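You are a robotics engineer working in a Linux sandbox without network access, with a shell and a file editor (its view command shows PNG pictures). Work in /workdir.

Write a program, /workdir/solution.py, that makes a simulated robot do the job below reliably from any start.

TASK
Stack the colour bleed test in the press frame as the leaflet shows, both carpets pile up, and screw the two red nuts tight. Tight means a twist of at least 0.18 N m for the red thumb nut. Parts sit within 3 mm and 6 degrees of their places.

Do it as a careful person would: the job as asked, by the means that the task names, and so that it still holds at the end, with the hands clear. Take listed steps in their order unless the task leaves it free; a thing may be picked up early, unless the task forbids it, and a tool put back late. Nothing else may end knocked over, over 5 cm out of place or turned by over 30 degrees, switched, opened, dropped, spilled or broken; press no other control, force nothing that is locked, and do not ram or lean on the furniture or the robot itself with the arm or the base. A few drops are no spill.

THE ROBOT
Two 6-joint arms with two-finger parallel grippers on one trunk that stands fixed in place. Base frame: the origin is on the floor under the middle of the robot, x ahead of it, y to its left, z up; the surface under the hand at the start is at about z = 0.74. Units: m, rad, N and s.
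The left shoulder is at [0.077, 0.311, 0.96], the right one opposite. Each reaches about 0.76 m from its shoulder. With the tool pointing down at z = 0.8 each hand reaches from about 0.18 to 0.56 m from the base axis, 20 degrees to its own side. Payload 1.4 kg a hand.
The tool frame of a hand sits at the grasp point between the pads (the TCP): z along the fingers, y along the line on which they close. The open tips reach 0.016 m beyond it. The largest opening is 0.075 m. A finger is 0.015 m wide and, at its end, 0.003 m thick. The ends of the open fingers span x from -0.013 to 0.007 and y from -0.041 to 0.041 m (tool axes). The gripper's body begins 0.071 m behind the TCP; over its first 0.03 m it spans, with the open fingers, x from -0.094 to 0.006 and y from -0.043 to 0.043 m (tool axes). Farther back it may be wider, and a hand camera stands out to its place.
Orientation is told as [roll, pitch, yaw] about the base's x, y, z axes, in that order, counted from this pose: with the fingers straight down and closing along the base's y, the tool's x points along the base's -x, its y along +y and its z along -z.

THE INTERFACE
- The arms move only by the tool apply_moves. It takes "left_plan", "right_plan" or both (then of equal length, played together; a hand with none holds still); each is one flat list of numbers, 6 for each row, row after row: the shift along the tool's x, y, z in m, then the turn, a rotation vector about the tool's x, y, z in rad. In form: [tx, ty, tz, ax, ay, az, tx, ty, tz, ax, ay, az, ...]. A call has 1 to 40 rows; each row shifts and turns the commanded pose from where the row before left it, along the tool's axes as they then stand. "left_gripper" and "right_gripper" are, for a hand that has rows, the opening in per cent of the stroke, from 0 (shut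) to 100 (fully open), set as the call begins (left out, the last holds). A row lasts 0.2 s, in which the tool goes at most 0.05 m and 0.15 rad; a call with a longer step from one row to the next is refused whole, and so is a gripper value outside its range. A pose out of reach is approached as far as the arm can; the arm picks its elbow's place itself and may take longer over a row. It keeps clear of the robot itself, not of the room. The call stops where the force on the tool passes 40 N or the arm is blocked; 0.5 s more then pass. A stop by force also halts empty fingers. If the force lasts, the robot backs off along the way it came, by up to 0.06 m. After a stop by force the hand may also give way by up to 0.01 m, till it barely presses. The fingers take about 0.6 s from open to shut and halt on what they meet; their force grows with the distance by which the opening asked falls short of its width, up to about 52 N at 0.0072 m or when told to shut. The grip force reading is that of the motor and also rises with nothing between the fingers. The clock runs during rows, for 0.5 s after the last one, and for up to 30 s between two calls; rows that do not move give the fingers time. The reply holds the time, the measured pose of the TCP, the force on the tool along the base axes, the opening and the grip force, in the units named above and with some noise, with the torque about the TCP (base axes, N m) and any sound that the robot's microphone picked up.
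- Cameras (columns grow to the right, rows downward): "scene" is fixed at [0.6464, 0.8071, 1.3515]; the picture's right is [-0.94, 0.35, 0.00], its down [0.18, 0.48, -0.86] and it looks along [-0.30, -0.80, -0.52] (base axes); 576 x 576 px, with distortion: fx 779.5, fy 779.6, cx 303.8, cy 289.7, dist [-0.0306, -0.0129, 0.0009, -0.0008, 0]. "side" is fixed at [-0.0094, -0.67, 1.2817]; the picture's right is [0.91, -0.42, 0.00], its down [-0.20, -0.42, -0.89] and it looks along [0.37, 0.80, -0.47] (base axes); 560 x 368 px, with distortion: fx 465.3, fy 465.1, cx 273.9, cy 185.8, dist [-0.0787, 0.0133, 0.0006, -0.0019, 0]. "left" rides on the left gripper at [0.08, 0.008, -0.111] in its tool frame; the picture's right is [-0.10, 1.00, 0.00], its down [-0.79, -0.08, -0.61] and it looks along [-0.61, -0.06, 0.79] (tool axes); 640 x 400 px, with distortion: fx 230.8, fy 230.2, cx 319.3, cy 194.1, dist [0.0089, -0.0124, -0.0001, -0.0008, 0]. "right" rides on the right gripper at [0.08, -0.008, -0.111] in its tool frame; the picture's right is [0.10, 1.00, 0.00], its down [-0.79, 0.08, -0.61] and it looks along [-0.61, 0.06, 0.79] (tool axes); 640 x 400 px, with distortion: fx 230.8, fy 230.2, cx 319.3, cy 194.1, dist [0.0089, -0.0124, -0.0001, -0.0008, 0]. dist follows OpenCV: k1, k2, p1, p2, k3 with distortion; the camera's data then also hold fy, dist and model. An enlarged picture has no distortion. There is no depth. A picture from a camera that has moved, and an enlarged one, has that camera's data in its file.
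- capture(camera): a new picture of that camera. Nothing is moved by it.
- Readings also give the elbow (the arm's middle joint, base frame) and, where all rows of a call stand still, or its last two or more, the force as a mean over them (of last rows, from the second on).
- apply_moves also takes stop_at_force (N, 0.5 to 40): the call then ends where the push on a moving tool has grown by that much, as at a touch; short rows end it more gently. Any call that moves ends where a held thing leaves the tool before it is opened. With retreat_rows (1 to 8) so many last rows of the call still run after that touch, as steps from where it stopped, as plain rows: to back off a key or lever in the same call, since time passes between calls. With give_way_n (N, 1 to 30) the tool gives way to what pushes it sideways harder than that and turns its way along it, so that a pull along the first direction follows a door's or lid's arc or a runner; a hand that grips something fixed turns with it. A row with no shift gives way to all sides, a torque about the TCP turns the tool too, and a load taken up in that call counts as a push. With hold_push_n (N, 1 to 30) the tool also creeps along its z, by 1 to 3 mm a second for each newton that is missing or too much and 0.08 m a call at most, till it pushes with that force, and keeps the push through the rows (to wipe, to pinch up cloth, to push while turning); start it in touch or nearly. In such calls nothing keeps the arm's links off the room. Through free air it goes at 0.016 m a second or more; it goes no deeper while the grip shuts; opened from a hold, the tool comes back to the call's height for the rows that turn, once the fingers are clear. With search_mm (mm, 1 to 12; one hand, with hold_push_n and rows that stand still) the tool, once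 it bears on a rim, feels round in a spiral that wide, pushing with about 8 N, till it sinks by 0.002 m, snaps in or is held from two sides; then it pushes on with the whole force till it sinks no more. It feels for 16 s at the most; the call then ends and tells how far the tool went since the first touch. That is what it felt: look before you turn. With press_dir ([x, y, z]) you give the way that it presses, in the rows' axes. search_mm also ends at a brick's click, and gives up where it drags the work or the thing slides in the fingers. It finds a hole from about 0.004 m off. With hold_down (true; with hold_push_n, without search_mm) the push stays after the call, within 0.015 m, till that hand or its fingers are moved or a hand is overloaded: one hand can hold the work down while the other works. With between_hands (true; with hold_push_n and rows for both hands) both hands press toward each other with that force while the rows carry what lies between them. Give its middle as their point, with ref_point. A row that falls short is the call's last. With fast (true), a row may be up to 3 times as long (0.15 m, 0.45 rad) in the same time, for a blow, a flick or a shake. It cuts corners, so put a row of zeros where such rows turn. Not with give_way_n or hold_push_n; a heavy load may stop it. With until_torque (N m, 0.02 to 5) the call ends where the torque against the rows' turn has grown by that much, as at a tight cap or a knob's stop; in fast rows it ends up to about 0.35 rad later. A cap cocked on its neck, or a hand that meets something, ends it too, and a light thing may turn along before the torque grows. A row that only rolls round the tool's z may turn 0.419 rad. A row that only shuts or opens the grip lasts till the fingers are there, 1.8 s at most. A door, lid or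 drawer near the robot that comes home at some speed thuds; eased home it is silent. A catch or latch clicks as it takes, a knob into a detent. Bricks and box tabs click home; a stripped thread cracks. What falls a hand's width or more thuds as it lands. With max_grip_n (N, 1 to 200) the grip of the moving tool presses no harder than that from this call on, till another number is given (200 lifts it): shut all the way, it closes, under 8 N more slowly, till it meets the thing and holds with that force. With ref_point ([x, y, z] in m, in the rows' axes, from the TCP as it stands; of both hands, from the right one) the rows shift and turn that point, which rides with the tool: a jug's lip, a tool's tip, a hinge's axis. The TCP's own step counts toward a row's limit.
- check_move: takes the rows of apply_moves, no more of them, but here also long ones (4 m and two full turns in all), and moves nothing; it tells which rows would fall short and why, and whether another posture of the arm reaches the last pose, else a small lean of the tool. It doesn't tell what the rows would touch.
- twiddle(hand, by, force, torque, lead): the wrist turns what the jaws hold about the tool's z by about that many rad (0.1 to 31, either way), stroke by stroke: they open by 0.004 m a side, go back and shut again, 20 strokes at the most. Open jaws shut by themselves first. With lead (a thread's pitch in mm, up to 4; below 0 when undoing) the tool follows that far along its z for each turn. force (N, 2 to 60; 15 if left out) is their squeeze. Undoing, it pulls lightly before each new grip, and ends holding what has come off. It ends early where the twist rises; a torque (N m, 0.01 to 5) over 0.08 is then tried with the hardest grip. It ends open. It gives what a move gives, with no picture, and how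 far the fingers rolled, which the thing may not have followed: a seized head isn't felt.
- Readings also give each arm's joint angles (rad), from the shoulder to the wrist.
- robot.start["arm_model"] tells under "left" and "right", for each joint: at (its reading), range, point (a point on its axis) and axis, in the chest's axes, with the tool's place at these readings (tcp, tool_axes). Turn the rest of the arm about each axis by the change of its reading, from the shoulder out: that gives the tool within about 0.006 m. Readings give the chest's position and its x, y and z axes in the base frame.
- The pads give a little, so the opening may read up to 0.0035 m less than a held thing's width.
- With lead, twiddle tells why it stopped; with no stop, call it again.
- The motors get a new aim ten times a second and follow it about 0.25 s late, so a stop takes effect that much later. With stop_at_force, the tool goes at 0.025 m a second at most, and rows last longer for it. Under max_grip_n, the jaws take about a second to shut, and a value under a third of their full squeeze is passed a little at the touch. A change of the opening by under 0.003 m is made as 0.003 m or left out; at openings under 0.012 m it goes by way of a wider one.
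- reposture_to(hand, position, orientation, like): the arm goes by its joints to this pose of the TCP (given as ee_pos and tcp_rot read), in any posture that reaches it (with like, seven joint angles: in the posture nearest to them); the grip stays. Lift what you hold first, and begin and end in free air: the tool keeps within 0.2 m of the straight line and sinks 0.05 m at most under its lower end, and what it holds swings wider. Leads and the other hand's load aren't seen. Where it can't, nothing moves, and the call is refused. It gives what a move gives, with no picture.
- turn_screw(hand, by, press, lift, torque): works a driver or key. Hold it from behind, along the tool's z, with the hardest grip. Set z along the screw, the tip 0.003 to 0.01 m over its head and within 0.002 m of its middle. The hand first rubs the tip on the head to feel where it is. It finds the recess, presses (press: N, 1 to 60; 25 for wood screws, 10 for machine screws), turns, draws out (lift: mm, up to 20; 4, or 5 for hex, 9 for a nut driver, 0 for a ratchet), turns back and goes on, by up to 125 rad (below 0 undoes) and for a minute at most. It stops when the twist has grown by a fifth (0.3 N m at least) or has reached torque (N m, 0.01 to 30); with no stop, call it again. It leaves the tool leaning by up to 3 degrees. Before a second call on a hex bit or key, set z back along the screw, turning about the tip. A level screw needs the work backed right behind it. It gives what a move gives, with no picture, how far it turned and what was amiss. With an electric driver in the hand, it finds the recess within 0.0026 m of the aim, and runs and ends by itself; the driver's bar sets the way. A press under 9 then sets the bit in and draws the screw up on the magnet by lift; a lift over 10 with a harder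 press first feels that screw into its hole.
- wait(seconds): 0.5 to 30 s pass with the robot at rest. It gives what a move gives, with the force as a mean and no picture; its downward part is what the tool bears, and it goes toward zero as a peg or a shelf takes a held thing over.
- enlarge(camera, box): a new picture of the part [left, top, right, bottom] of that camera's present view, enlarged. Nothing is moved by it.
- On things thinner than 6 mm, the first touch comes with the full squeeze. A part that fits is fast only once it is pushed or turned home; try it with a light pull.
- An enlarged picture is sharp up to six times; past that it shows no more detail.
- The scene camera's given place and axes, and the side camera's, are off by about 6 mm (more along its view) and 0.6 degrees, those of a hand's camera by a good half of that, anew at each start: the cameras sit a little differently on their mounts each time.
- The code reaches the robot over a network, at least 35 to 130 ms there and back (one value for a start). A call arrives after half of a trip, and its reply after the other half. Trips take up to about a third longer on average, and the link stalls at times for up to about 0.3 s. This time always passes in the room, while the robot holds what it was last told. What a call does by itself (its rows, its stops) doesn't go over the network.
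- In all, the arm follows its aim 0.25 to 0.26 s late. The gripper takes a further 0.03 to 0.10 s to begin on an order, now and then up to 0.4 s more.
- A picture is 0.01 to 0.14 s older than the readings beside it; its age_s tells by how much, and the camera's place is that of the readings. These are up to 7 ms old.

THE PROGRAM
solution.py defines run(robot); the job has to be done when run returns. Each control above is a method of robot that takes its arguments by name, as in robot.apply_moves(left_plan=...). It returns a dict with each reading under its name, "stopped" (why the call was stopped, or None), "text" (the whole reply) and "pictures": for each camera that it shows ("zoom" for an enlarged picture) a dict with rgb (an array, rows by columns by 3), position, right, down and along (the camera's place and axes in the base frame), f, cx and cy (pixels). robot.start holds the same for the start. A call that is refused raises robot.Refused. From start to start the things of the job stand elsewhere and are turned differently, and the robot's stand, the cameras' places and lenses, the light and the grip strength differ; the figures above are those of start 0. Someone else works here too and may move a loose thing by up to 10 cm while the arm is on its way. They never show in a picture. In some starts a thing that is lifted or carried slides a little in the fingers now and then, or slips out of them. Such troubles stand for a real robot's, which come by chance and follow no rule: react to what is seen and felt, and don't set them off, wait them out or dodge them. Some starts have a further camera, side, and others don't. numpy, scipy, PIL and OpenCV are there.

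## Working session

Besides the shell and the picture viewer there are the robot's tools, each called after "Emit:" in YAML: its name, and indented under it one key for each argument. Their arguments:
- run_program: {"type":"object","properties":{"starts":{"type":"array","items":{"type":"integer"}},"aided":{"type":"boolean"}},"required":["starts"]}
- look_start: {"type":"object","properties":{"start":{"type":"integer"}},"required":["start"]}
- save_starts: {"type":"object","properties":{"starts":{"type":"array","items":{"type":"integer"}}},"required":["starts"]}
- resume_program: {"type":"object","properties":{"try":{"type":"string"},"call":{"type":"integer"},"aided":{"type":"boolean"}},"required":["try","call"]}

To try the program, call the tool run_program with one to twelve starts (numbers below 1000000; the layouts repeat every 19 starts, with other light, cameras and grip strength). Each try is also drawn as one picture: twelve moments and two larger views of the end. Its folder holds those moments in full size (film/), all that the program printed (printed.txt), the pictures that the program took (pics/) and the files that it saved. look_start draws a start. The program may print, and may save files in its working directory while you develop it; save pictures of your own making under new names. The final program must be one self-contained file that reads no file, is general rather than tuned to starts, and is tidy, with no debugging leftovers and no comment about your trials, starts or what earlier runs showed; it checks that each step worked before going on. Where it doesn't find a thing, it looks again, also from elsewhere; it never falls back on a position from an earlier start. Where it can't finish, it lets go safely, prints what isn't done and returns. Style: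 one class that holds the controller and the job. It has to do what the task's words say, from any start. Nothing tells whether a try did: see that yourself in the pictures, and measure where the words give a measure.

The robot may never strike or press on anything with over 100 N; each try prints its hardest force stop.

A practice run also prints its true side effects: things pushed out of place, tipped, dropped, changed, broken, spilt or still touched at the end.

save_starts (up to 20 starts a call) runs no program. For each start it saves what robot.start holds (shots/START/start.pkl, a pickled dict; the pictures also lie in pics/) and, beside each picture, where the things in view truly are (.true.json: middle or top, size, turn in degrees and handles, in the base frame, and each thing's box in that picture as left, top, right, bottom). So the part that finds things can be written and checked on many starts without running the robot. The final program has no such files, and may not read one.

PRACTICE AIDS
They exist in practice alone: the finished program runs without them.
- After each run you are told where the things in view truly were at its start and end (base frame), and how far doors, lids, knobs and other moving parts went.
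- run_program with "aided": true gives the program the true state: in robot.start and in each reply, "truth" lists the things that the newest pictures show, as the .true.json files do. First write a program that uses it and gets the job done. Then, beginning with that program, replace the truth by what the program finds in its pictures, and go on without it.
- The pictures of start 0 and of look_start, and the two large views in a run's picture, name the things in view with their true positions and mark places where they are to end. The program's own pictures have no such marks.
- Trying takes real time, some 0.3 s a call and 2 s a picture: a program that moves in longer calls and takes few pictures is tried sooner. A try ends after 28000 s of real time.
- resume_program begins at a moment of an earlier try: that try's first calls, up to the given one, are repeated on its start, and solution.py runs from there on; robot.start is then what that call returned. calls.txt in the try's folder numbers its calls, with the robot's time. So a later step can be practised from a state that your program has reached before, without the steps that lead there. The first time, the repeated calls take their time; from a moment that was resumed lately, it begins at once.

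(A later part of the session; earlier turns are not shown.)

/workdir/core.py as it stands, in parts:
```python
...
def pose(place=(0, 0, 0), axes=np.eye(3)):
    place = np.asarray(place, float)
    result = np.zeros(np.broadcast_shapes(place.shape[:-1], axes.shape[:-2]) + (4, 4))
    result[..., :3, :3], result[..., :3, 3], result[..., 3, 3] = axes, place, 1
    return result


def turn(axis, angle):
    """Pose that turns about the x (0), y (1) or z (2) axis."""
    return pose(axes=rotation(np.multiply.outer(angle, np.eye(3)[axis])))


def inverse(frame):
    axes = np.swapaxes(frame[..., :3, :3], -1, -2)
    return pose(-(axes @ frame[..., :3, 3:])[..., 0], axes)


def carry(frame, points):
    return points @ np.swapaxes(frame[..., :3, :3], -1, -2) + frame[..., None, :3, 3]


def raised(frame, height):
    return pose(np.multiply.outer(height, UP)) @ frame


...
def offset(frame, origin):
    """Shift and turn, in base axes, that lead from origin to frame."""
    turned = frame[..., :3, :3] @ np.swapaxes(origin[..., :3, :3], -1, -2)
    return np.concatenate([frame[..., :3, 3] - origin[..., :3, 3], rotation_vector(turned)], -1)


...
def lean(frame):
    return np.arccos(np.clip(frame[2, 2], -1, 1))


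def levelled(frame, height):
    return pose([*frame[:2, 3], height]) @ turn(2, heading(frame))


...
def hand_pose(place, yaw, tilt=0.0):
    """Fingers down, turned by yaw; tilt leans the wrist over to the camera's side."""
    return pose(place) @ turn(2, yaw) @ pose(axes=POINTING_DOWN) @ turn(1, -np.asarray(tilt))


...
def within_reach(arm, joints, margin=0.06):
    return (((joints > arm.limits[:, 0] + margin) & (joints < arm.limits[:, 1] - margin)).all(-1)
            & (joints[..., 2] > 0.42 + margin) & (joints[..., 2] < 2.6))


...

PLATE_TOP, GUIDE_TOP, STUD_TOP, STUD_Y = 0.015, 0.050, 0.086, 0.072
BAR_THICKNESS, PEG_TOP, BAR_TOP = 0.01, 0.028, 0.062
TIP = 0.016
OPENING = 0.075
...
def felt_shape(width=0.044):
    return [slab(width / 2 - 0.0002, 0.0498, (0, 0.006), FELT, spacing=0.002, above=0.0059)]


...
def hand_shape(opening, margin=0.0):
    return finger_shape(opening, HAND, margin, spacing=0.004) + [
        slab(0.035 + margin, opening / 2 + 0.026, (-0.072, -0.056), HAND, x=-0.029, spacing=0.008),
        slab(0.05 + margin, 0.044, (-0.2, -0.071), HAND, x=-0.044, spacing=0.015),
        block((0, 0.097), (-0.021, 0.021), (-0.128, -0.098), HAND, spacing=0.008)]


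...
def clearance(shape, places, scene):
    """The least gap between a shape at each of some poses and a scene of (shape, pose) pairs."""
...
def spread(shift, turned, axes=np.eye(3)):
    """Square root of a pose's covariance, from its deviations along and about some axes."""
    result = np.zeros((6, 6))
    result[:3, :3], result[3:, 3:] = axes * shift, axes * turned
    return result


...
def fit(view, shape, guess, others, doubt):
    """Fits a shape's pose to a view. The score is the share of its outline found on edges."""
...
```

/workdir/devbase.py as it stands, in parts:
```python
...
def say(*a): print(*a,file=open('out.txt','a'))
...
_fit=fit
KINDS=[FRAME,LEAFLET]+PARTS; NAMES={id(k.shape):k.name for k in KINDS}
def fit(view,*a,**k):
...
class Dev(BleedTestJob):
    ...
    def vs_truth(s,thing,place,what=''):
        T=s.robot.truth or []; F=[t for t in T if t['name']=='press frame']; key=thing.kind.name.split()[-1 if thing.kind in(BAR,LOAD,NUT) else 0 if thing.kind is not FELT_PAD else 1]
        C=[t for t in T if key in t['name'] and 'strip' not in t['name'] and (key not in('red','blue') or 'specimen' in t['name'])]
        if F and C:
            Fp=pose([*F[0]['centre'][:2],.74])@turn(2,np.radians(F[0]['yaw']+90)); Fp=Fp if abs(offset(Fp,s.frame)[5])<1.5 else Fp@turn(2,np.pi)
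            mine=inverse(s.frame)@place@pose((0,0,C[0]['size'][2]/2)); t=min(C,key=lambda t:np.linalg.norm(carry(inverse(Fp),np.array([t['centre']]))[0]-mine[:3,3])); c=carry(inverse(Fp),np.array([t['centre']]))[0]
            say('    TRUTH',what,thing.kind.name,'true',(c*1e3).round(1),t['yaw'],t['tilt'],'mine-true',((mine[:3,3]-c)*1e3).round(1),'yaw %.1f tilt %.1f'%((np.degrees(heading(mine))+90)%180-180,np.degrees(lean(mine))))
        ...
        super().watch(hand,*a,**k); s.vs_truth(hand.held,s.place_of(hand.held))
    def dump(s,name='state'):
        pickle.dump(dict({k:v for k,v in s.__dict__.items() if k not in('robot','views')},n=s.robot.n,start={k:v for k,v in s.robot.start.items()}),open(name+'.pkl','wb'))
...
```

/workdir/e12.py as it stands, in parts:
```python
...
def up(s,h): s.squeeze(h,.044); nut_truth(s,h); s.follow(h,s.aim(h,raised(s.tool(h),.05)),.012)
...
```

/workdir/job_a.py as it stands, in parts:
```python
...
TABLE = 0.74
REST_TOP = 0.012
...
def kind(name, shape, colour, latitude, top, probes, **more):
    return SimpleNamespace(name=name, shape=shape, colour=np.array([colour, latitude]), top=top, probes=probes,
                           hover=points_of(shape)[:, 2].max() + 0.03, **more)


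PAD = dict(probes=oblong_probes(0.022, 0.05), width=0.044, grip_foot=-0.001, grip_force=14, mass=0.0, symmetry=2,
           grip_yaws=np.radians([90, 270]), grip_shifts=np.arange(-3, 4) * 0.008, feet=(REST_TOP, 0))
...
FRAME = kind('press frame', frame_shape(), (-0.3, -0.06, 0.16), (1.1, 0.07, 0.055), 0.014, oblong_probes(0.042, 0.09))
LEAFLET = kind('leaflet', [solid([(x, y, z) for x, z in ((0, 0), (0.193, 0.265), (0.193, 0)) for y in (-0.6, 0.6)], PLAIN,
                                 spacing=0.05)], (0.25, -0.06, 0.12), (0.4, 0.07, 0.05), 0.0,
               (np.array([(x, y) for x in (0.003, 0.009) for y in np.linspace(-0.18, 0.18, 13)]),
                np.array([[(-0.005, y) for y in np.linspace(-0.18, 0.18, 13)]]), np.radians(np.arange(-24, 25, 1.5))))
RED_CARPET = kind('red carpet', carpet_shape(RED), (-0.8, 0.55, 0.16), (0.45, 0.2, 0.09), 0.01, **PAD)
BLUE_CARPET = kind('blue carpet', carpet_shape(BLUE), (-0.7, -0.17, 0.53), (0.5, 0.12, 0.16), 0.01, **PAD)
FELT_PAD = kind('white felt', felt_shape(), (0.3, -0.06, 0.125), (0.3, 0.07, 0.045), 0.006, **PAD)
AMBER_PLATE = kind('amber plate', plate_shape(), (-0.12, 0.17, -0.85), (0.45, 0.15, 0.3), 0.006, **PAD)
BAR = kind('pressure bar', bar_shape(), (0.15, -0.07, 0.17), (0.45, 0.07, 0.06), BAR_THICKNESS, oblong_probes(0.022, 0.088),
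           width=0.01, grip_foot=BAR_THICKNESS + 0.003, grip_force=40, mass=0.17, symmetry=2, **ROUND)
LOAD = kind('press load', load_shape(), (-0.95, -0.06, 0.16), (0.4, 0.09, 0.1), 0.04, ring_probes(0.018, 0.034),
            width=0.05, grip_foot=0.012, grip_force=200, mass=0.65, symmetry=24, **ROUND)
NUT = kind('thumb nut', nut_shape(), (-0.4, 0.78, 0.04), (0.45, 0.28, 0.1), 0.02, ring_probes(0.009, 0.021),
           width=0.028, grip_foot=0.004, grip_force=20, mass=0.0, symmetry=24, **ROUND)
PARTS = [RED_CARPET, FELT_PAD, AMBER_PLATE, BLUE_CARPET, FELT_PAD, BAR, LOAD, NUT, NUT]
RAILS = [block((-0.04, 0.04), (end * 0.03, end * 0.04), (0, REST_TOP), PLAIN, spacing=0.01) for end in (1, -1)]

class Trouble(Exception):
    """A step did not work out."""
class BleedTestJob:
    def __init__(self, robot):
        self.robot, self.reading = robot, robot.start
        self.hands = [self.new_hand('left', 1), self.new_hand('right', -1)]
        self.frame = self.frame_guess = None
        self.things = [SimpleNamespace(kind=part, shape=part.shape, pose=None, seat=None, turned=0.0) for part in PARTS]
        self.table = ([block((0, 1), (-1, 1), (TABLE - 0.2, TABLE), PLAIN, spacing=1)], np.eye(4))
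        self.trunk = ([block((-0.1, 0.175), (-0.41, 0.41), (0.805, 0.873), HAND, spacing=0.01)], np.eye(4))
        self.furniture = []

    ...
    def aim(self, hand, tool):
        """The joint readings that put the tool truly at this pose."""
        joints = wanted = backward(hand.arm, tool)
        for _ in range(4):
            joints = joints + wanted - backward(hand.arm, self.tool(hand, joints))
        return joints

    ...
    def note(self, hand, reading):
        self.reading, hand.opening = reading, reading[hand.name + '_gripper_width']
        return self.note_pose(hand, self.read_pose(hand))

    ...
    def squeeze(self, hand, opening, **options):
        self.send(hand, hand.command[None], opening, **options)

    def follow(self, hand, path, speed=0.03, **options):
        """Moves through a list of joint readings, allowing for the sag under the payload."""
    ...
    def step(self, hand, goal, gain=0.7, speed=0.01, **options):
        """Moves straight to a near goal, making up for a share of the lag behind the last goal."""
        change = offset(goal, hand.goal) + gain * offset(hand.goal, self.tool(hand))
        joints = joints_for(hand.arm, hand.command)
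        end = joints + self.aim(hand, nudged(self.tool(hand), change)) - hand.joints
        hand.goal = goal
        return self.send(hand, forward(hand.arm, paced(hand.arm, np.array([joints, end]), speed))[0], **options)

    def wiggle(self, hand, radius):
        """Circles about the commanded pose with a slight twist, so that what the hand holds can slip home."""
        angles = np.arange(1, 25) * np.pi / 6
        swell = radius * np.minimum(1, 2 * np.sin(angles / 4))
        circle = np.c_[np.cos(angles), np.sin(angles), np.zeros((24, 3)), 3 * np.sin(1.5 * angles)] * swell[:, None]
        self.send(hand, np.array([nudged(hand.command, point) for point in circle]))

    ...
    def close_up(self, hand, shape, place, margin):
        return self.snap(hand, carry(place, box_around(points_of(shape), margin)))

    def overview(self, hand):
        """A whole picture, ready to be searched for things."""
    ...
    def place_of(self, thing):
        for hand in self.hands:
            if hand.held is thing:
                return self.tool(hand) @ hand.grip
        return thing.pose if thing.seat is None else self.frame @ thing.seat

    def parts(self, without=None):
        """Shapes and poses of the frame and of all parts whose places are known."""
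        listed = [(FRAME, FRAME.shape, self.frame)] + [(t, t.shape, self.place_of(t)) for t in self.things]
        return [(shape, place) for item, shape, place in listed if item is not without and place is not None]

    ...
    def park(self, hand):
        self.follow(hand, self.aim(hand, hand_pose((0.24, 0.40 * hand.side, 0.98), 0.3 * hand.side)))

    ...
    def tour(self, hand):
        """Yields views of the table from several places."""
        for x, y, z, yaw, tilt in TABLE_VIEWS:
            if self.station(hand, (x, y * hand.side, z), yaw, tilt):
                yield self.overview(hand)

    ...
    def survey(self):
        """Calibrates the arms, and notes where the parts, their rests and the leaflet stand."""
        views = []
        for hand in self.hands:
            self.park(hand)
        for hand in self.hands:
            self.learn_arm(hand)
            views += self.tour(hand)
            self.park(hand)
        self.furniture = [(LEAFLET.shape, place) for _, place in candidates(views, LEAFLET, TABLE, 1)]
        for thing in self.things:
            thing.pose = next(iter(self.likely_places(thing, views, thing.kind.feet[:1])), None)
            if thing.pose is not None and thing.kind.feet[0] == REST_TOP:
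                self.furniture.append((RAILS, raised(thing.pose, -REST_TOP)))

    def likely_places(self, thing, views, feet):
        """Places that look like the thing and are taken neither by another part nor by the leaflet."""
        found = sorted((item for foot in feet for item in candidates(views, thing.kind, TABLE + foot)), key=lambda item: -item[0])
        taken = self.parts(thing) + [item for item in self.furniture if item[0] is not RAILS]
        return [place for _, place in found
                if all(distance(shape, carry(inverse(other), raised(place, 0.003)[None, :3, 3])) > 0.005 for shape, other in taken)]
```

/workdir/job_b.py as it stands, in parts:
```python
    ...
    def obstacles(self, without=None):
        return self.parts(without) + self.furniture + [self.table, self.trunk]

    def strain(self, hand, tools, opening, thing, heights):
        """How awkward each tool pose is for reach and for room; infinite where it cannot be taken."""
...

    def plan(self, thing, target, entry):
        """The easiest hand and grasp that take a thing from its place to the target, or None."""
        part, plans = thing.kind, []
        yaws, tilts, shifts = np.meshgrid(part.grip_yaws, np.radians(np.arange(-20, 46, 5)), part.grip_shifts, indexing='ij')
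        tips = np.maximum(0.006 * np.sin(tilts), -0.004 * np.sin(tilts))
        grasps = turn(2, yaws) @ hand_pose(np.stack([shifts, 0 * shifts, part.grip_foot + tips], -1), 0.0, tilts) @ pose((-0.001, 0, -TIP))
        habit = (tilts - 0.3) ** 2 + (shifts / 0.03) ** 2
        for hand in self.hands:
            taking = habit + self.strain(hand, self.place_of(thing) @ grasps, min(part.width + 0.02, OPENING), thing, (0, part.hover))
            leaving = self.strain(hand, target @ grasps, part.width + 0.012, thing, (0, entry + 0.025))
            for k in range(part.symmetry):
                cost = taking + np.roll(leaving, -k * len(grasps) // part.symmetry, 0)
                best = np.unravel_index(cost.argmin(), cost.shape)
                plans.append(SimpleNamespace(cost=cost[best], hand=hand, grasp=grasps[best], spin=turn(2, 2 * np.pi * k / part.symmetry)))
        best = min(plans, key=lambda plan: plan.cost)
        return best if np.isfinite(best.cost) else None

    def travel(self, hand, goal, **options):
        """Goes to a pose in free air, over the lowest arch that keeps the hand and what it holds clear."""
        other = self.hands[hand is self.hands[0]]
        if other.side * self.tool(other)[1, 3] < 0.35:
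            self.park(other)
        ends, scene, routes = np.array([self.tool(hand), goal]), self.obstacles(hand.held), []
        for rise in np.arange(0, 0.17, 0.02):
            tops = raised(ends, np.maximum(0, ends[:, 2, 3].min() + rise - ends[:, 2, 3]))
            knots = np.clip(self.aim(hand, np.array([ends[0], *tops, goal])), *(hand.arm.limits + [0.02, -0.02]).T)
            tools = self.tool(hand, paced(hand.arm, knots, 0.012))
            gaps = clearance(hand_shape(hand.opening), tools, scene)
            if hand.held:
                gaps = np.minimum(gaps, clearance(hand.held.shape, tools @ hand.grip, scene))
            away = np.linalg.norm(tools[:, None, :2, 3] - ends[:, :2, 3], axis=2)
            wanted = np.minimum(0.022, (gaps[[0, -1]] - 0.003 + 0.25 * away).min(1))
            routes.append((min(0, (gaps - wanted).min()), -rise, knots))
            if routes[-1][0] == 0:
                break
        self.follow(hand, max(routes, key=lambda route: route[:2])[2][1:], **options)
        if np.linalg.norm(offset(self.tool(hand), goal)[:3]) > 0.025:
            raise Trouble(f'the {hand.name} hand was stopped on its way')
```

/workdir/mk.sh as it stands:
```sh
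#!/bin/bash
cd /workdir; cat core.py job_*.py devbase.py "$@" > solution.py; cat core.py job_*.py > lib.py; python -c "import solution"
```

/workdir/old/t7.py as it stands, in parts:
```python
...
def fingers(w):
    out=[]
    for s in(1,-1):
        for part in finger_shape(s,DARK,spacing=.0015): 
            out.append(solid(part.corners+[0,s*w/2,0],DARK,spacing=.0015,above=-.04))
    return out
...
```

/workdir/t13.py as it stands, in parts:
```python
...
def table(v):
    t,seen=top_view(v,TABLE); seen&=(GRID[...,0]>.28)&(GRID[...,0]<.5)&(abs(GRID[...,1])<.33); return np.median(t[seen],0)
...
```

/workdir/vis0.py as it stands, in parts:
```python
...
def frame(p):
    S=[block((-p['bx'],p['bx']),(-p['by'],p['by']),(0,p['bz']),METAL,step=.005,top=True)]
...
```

```bash
cd /workdir
python - <<'E'
a=open('job_a.py').read()
a=a.replace("""PARTS = [RED_CARPET, FELT_PAD, AMBER_PLATE, BLUE_CARPET, FELT_PAD, BAR, LOAD, NUT, NUT]
""","""# The leaflet's order: each part, its seat's y and z in the frame, and the height of the guides, studs or peg that take it.
STACK = [(RED_CARPET, 0, PLATE_TOP, GUIDE_TOP), (FELT_PAD, 0, 0.025, GUIDE_TOP), (AMBER_PLATE, 0, 0.031, GUIDE_TOP),
         (BLUE_CARPET, 0, 0.037, GUIDE_TOP), (FELT_PAD, 0, 0.0465, GUIDE_TOP), (BAR, 0, BAR_TOP - BAR_THICKNESS, STUD_TOP),
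         (LOAD, 0, BAR_TOP, BAR_TOP + 0.02), (NUT, STUD_Y, THREAD_TOP, STUD_TOP), (NUT, -STUD_Y, THREAD_TOP, STUD_TOP)]
FREE_TURNS = 6.7
TIGHT = 0.35
ATTEMPTS = 8
""")
a=a.replace("""        self.things = [SimpleNamespace(kind=part, shape=part.shape, pose=None, seat=None, turned=0.0) for part in PARTS]
""","""        self.things = [SimpleNamespace(kind=part, shape=part.shape, target=pose((0, y, z)), entry=rim - z, pose=None,
                                       lost=True, seat=None, turns=0.0) for part, y, z, rim in STACK]
""")
a=a.replace("""            thing.pose = next(iter(self.likely_places(thing, views, thing.kind.feet[:1])), None)
            if thing.pose is not None and thing.kind.feet[0] == REST_TOP:
                self.furniture.append((RAILS, raised(thing.pose, -REST_TOP)))
""","""            for place in self.likely_places(thing, views, thing.kind.feet[:1])[:1]:
                thing.pose, thing.lost = place, False
                if thing.kind.feet[0] == REST_TOP:
                    self.furniture.append((RAILS, raised(place, -REST_TOP)))
        left, right = self.things[-2:]
        if not right.lost and left.pose[1, 3] < right.pose[1, 3]:
            left.pose, right.pose = right.pose, left.pose
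""")
a=a.replace("""        return thing.pose if thing.seat is None else self.frame @ thing.seat
""","""        if thing.seat is not None:
            return self.frame @ thing.seat
        return None if thing.lost else thing.pose
""")
a=a.replace("grip_foot=-0.001, grip_force=14","grip_foot=0.0, grip_force=14")
open('job_a.py','w').write(a)
c=open('core.py').read()
c=c.replace("PLATE_TOP, GUIDE_TOP, STUD_TOP, STUD_Y = 0.015, 0.050, 0.086, 0.072","PLATE_TOP, GUIDE_TOP, THREAD_TOP, STUD_TOP, STUD_Y = 0.015, 0.050, 0.070, 0.086, 0.072")
open('core.py','w').write(c)
b=open('job_b.py').read()
i=b.index("    def plan(self"); j=b.index("    def travel(self")
b=b[:i]+'''    def plan(self, thing, source, target, entry):
        """The easiest hand and grasp that take a thing from one pose to another, or None.

        A symmetric thing may arrive in several ways; `spin` tells which.
        """
        part, plans = thing.kind, []
        yaws, tilts, shifts = np.meshgrid(part.grip_yaws, np.radians(np.arange(-20, 46, 5)), part.grip_shifts, indexing='ij')
        tips = np.maximum(0.006 * np.sin(tilts), -0.004 * np.sin(tilts))
        grasps = turn(2, yaws) @ hand_pose(np.stack([shifts, 0 * shifts, part.grip_foot + tips], -1), 0.0, tilts) @ pose((-0.001, 0, -TIP))
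        habit = (tilts - 0.3) ** 2 + (shifts / 0.03) ** 2
        for hand in self.hands:
            taking = habit + self.strain(hand, source @ grasps, min(part.width + 0.02, OPENING), thing, (0, part.hover))
            leaving = self.strain(hand, target @ grasps, part.width + 0.012, thing, (0, entry + 0.025))
            for k in range(part.symmetry):
                cost = taking + np.roll(leaving, -k * len(grasps) // part.symmetry, 0)
                best = np.unravel_index(cost.argmin(), cost.shape)
                plans.append(SimpleNamespace(cost=cost[best], hand=hand, grasp=grasps[best], spin=turn(2, 2 * np.pi * k / part.symmetry)))
        best = min(plans, key=lambda plan: plan.cost)
        return best if np.isfinite(best.cost) else None

    def free_spots(self, thing, near):
        """Poses on the table with room round them, the nearest first."""
        x, y, yaw = np.meshgrid(np.arange(0.26, 0.52, 0.02), np.arange(-0.3, 0.31, 0.02), np.arange(4) * np.pi / 4)
        spots = pose(np.stack([x, y, np.full(x.shape, TABLE)], -1).reshape(-1, 3)) @ turn(2, yaw.ravel())
        spots = spots[clearance(thing.shape, spots, self.parts(thing) + self.furniture) > 0.025]
        return spots[np.argsort(np.linalg.norm(spots[:, :2, 3] - near[:2], axis=1))]

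'''+b[j:]
open('job_b.py','w').write(b)
E
cat > job_c.py <<'E'

    # ---------------------------------------------------------------------------------------- handling

    def locate(self, hand, thing, shift, turned):
        """Looks for a lying thing near its noted place, and notes its pose."""
        view = self.close_up(hand, thing.shape, thing.pose, 2 * shift)
        found = fit(view, thing.shape, thing.pose, self.blinds(hand, thing), spread([shift, shift, 0.002], [0.001, 0.001, turned]))
        if found.score < 0.6:
            raise Trouble(f'the {thing.kind.name} is not where it was')
        thing.pose = found.pose

    def sight_held(self, hand, view):
        """Measures how the held thing sits in the fingers. Its lean is kept unless it has clearly changed."""
        tool, thing = self.tool(hand), hand.held
        expected, blinds = tool @ hand.grip, self.blinds(hand, thing)
        kept, slid = (fit(view, thing.shape, expected, blinds, spread([shift, 0.0007, shift], [0.003, swing, 0.008], tool[:3, :3]))
                      for shift, swing in ((0.0005, 0.001), (0.003, 0.05)))
        found = slid if slid.score > kept.score + 0.05 else kept
        if found.score < 0.55:
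            raise Trouble(f'the {thing.kind.name} is not seen in the fingers')
        hand.grip = inverse(tool) @ found.pose

    def sight_frame(self, hand, shift):
        """Measures the frame's pose as this hand's camera sees it, and returns the view."""
        view = self.close_up(hand, FRAME.shape, self.frame, 0.004)
        found = fit(view, FRAME.shape, self.frame, self.blinds(hand, FRAME), spread([shift] * 3, [3 * shift] * 3))
        if found.score < 0.55:
            raise Trouble('the press frame is not seen in its place')
        self.frame = found.pose
        return view

    def watch(self, hand, shift):
        """Measures the frame and the held thing in one picture, so that the arm's errors drop out."""
        self.sight_held(hand, self.sight_frame(hand, shift))

    def pick(self, thing, plan):
        hand, part = plan.hand, thing.kind
        self.travel(hand, raised(thing.pose @ plan.grasp, part.hover), opening=part.width + 0.02)
        self.locate(hand, thing, 0.005, 0.06)
        self.step(hand, raised(thing.pose @ plan.grasp, part.hover - 0.02))
        self.locate(hand, thing, 0.002, 0.02)
        goal = thing.pose @ plan.grasp
        for height in (0.01, 0.004, 0):
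            self.step(hand, raised(goal, height))
        self.squeeze(hand, 0, max_grip_n=part.grip_force)
        if not -0.008 < hand.opening - part.width < 0.003:
            raise Trouble(f'the fingers did not close on the {part.name}')
        if part is FELT_PAD:
            thing.shape = felt_shape(hand.opening + 0.0004)
        hand.held, hand.payload = thing, part.mass
        hand.grip = inverse(self.tool(hand)) @ thing.pose @ inverse(plan.spin)
        hand.grip[1, 3] = 0
        self.follow(hand, self.aim(hand, raised(goal, 0.03)), 0.01)
        self.sight_held(hand, self.close_up(hand, thing.shape, self.place_of(thing), 0.005))

    def over(self, hand, height):
        """The tool's pose that has the held thing some height over its seat in the frame."""
        return self.frame @ raised(hand.held.target, height) @ inverse(hand.grip)

    def height_over(self, hand):
        return (inverse(self.frame @ hand.held.target) @ self.place_of(hand.held))[2, 3]

    def insert(self, hand):
        """Lines the held thing up over its seat by sight, and glides down with it, wiggling where it catches."""
        entry = hand.held.entry
        self.travel(hand, self.over(hand, entry + 0.025), speed=0.02)
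        self.watch(hand, 0.005)
        for height in (0.016, 0.01):
            self.step(hand, self.over(hand, entry + height), 0.9)
        self.watch(hand, 0.002)
        for height in (0.007, 0.004, 0.0015):
            self.step(hand, self.over(hand, entry + height))
        inside_ = np.linspace(entry - 0.006, -0.002, 2 + int(abs(entry - 0.004) / 0.009))
        for height in np.r_[entry - 0.002, inside_[inside_ > -0.0021]]:
            self.step(hand, self.over(hand, height), 0.5, 0.004)
            radii = [0.005, 0.003]
            while self.height_over(hand) > max(height, 0) + 0.003:
                if not radii:
                    raise Trouble(f'the {hand.held.kind.name} does not go down into its place')
                self.wiggle(hand, radii.pop())

    def forget_held(self, hand):
        thing = hand.held
        thing.pose, thing.shape, hand.held, hand.payload = self.place_of(thing), thing.kind.shape, None, 0.0

    def lift_clear(self, hand, opening):
        """Takes the push off, opens the fingers and draws them up."""
        self.follow(hand, hand.joints, 0.005)
        self.squeeze(hand, opening)
        self.follow(hand, self.aim(hand, raised(self.tool(hand), 0.05)), 0.012)

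    def release(self, hand):
        width = hand.held.kind.width
        self.forget_held(hand)
        self.lift_clear(hand, width + 0.014)

    def set_down(self, hand, spot):
        """Lays the held thing down outside the frame."""
        self.travel(hand, raised(spot, 0.025) @ inverse(hand.grip), speed=0.02)
        for height in (0.012, 0.004, -0.001, -0.003):
            self.step(hand, raised(spot, height) @ inverse(hand.grip))
        self.release(hand)

    def inspect(self, hand, thing):
        """Measures where a thing lies in the frame, and notes it as seated if it is."""
        view = self.sight_frame(hand, 0.003)
        found = fit(view, thing.shape, self.frame @ thing.target, self.blinds(hand, thing), spread([0.002] * 3, [0.025] * 3))
        seat = inverse(self.frame) @ found.pose
        error = offset(seat, thing.target)
        if found.score < 0.5 or abs(error[:2]).max() > 0.003 or error[2] > 0.003 or lean(seat) > 0.06:
            thing.pose = found.pose
            raise Trouble(f'the {thing.kind.name} does not lie right')
        thing.seat = thing.target

    # --------------------------------------------------------------------------------------- searching

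    def look_around(self, hand, place):
        """Yields views of a place's surroundings from high above it."""
        bearing = np.arctan2(*(place - hand.arm.points[0])[1::-1])
        for yaw in (0.0, 1.3, -1.3):
            for tilt in np.radians([10, -10, 25, 40]) * (-1 if yaw == 0 else 1):
                goal = pose([*place[:2], TABLE]) @ hand_pose((0, 0, 0), bearing + yaw, tilt) @ pose((-0.03, 0, -0.19))
                if within_reach(hand.arm, self.aim(hand, goal)) and clearance(hand_shape(OPENING), goal[None], self.obstacles()) > 0.025:
                    self.travel(hand, goal, opening=OPENING)
                    yield hand, self.overview(hand)
                    break

    def views_from(self, place):
        """Yields hands and their views: first round a place, then all over the table."""
        hands = sorted(self.hands, key=lambda hand: -hand.side * place[1])
        yield from self.look_around(hands[0], place)
        for hand in hands:
            self.make_room(hand)
            self.park(hand)
            yield from ((hand, view) for view in self.tour(hand))

    def fallen(self, thing):
        """Where a thing comes to rest if it falls straight down from its noted pose."""
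        places = raised(levelled(thing.pose, TABLE), np.arange(max(thing.pose[2, 3] - TABLE, 0) + 0.003, -0.001, -0.001))
        touching = clearance(thing.shape, places, self.obstacles(thing)) < 0.0005
        return places[touching.argmax() if touching.any() else -1]

    def search(self, thing):
        """Finds a thing that is not where it should be."""
        last, views = [] if thing.pose is None else [self.fallen(thing)], []
        for hand, view in self.views_from(last[0][:3, 3] if last else self.frame[:3, 3]):
            views.append(view)
            guesses = [(place, 0.002, 0.001) for place in self.likely_places(thing, views, thing.kind.feet)]
            fits = [fit(view, thing.shape, place, self.blinds(hand, thing), spread([0.004, 0.004, rise], [tip, tip, 0.05]))
                    for place, rise, tip in guesses + [(place, 0.004, 0.08) for place in last]]
            best = max(fits, key=lambda found: found.score, default=None)
            if best and best.score > 0.6:
                thing.pose, thing.lost = best.pose, False
                return
        raise Trouble(f'the {thing.kind.name} is nowhere to be seen')
E
cat > job_d.py <<'E'

    # -------------------------------------------------------------------------------------------- nuts

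    def stud_foot(self, nut):
        return pose(carry(self.frame, np.array([[0, nut.target[1, 3], BAR_TOP]]))[0])

    def plan_strokes(self, nut):
        """The hand, and its poses about the stud's foot on the bar, that give the longest clockwise stroke."""
        yaws, tilts = np.meshgrid(np.radians(np.arange(180, -180, -5)), np.radians(np.arange(-10, 46, 5)))
        grasps = hand_pose((0, 0, 0), yaws, tilts) @ pose((0.005, 0, 0.012 - TIP))
        grasps = raised(grasps, 0.005 - carry(grasps, np.array([[0.006, 0, TIP], [-0.004, 0, TIP]]))[..., 2].min(-1))
        tools, plans = (self.stud_foot(nut) @ grasps).reshape(-1, 4, 4), []
        scene = [item for item in self.obstacles(nut) if item[0] is LOAD.shape or item[0] is LEAFLET.shape]
        gaps = np.min([clearance(hand_shape(opening), tools, scene) for opening in (NUT.width, NUT.width + 0.016)], 0)
        for hand in self.hands:
            joints = self.aim(hand, np.stack([tools, raised(tools, 0.03)]))
            able = (within_reach(hand.arm, joints, 0.08).all(0) & (gaps > 0.006)).reshape(yaws.shape)
            for row, allowed, room in zip(grasps, able, gaps.reshape(yaws.shape)):
                for first in np.flatnonzero(allowed):
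                    span = (first + np.arange(np.argmin(np.r_[np.roll(allowed, -first)[:37], False]))) % len(row)
                    plans.append(SimpleNamespace(hand=hand, grasps=row[span], merit=len(span) * min(room[span].min(), 0.012) ** 0.3))
        best = max(plans, key=lambda plan: plan.merit, default=None)
        if best is None or len(best.grasps) < 8:
            raise Trouble('no hand can turn the thumb nut')
        return best

    def screw(self, nut, turns):
        """Turns a nut stroke by stroke, till it has made so many turns in all or is tight. Tells whether it is tight."""
        plan = self.plan_strokes(nut)
        hand, wide = plan.hand, NUT.width + 0.016
        self.travel(hand, raised(self.stud_foot(nut) @ plan.grasps[0], 0.04), opening=wide)
        self.sight_frame(hand, 0.004)
        tools, bias = self.stud_foot(nut) @ plan.grasps, np.zeros(3)
        pace = offset(tools[0], tools[1])[5] / (2 * np.pi)
        for height in (0.025, 0.012, 0.004, 0):
            self.step(hand, raised(tools[0], height))
        while True:
            self.squeeze(hand, 0, max_grip_n=40)
            if abs(hand.opening - NUT.width) > 0.005:
                raise Trouble('the fingers did not close on the thumb nut')
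            path = self.aim(hand, pose(bias) @ tools)[:2 + int(max(turns - nut.turns, 0) / pace)]
            self.follow(hand, path[1:], until_torque=TIGHT)
            tight = 'torque' in (self.reading['stopped'] or '')
            reached = abs(path[:, 5] - hand.joints[5]).argmin()
            nut.turns += reached * pace
            if tight or nut.turns >= turns or reached == 0:
                self.lift_clear(hand, wide)
                return hand, tight
            self.squeeze(hand, wide)
            self.follow(hand, path[reached::-1])
            bias += 0.6 * offset(tools[0], self.tool(hand))[:3]

    def is_down(self, hand, nut):
        """Whether the picture shows a nut down on the bar."""
        view = self.sight_frame(hand, 0.003)
        guess = self.frame @ raised(nut.target, (BAR_TOP - THREAD_TOP) / 2)
        found = fit(view, nut.shape, guess, self.blinds(hand, nut), spread([0.0004, 0.0004, 0.004], [0.001] * 3))
        return found.score > 0.5 and found.pose[2, 3] < guess[2, 3]

    def tighten(self):
        """Runs both nuts down evenly, so that the bar stays level, and tightens them in turn till neither gives."""
        nuts, firm = self.things[-2:], 0
        for visit in range(2 * ATTEMPTS):
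            nut = nuts[visit % 2]
            before = nut.turns
            try:
                hand, tight = self.screw(nut, FREE_TURNS + 0.3 * visit if visit < 2 else max(nut.turns, FREE_TURNS) + 1)
                firm = (firm if nut.turns - before < 0.15 else 0) + 1 if tight and self.is_down(hand, nut) else 0
            except Trouble as trouble:
                print(f'Trying again: {trouble}.')
                firm = 0
                self.regroup()
            if firm == 2:
                return
        raise Trouble('the thumb nuts are not both tight')

    # ----------------------------------------------------------------------------------------- the job

    def fetch(self, thing):
        """Takes a thing in a hand that can seat it, by way of a spot on the table where no hand reaches both."""
        if thing.lost:
            self.search(thing)
        target = self.frame @ thing.target
        plan = self.plan(thing, thing.pose, target, thing.entry)
        if plan is None:
            for spot in self.free_spots(thing, (target[:3, 3] + thing.pose[:3, 3]) / 2)[:200:5]:
                first = self.plan(thing, spot, target, thing.entry) and self.plan(thing, thing.pose, spot, 0.0)
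                if first:
                    self.pick(thing, first)
                    self.set_down(first.hand, spot)
                    plan = self.plan(thing, thing.pose, target, thing.entry)
                    break
        if plan is None:
            raise Trouble(f'no hand can bring the {thing.kind.name} to its place')
        self.pick(thing, plan)
        return plan.hand

    def holder(self, thing):
        return next((hand for hand in self.hands if hand.held is thing), None)

    def regroup(self):
        """After a mishap, notes what has been lost and draws empty hands up out of the way."""
        for hand in self.hands:
            self.note(hand, self.robot.wait(seconds=0.5))
            if hand.held and hand.opening < hand.held.kind.width / 2:
                self.forget_held(hand)
            if not hand.held and self.tool(hand)[2, 3] < TABLE + 0.14:
                self.lift_clear(hand, hand.opening + 0.014)

    def install(self, thing):
        """Brings a part to its seat, starting afresh after each mishap."""
        misses = 0
        for _ in range(ATTEMPTS):
            try:
                hand = self.holder(thing)
                if hand and misses > 1:
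                    self.set_down(hand, thing.pose)
                    hand, misses = None, 0
                hand = hand or self.fetch(thing)
                self.insert(hand)
                self.release(hand)
                return self.inspect(hand, thing)
            except Trouble as trouble:
                print(f'Trying again: {trouble}.')
                self.regroup()
                thing.lost = not self.holder(thing)
                misses = 0 if thing.lost else misses + 1
        raise Trouble(f'the {thing.kind.name} is not in its place')

    def withdraw(self):
        """Lays down what is still held and takes both hands away."""
        self.regroup()
        for hand in self.hands:
            try:
                if hand.held:
                    self.set_down(hand, hand.held.pose)
            except Trouble:
                self.regroup()
            self.park(hand)

    def run(self):
        try:
            self.survey()
            for thing in self.things:
                self.install(thing)
            self.tighten()
            print('The test is stacked and both thumb nuts are tight.')
        except (Trouble, self.robot.Refused) as trouble:
            missing = [thing.kind.name for thing in self.things if thing.seat is None]
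            print(f'Not done: {trouble}. Left to do: {", ".join(missing + ["tightening the nuts"])}.')
        self.withdraw()
E
python - <<'E'
b=open('/workdir/job_b.py').read()
b=b.replace('''    def travel(self, hand, goal, **options):
        """Goes to a pose in free air, over the lowest arch that keeps the hand and what it holds clear."""
        other = self.hands[hand is self.hands[0]]
        if other.side * self.tool(other)[1, 3] < 0.35:
            self.park(other)
''','''    def make_room(self, hand):
        other = self.hands[hand is self.hands[0]]
        if other.side * self.tool(other)[1, 3] < 0.35:
            self.park(other)

    def travel(self, hand, goal, **options):
        """Goes to a pose in free air, over the lowest arch that keeps the hand and what it holds clear."""
        self.make_room(hand)
''')
open('/workdir/job_b.py','w').write(b)
d=open('/workdir/devbase.py').read()
d=d.replace("KINDS=[FRAME,LEAFLET]+PARTS;","PARTS=[k[0] for k in STACK]; KINDS=[FRAME,LEAFLET]+PARTS;")
d=d.replace("""    def dump(s,name='state'):""","""    def survey(s):
        super().survey(); s.dump('survey'); say('SURVEY',s.robot.n,s.frame[:3,3],[None if t.pose is None else t.pose[:2,3].round(3).tolist() for t in s.things])
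    def install(s,t):
        i=[x is t for x in s.things].index(True); s.tag=i; say('PART',i,t.kind.name,s.robot.n,s.robot.t); super().install(t); s.dump(f'p{i}'); say('DONE',i,'call',s.robot.n)
    def pick(s,t,p):
        g=t.pose@p.grasp; say('  PICK',p.hand.name,'cost %.1f yaw %d tilt %d'%(p.cost,np.degrees(np.arctan2(-g[1,0],-g[0,0])),np.degrees(np.arcsin(-g[2,0]))),'shift',p.grasp[:3,3]); super().pick(t,p); s.vs_truth(t,s.place_of(t),'lifted')
    def release(s,h):
        say('  before release',(offset(inverse(s.frame)@s.place_of(h.held),h.held.target)*1e3).round(1)); super().release(h)
    def inspect(s,h,t):
        try: super().inspect(h,t)
        finally: s.vs_truth(t,s.frame@t.target,'END')
    def regroup(s):
        say('  REGROUP',s.robot.n,repr(sys.exception())); super().regroup()
    def search(s,t):
        try: super().search(t); s.vs_truth(t,t.pose,'FOUND')
        finally: s.dump(f's{s.robot.n}')
    def screw(s,t,turns):
        h,tight=super().screw(t,turns); r=[r for n,k,r in s.robot.log if 'until_torque' in k][-1]
        say('  SCREW',s.robot.n,h.name,tight,'%.2f'%t.turns,r[h.name+'_moment']); return h,tight
    def is_down(s,h,t):
        r=super().is_down(h,t); say('  DOWN',r,[(x['centre'],x['yaw'],x['tilt']) for x in s.robot.truth or [] if x['name'] in('red thumb nut','press frame','pressure bar')]); return r
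    def sight_held(s,h,view):
        s.views[-1].update(grip=h.grip.copy(),frame=s.frame.copy()); super().sight_held(h,view); s.views[-1].update(grip2=h.grip.copy())
    def dump(s,name='state'):""")
open('/workdir/devbase.py','w').write(d)
E
echo "def run(robot): guarded(Dev(robot),Dev.run)" > full.py; ./mk.sh full.py
```

```text
(no output)
```

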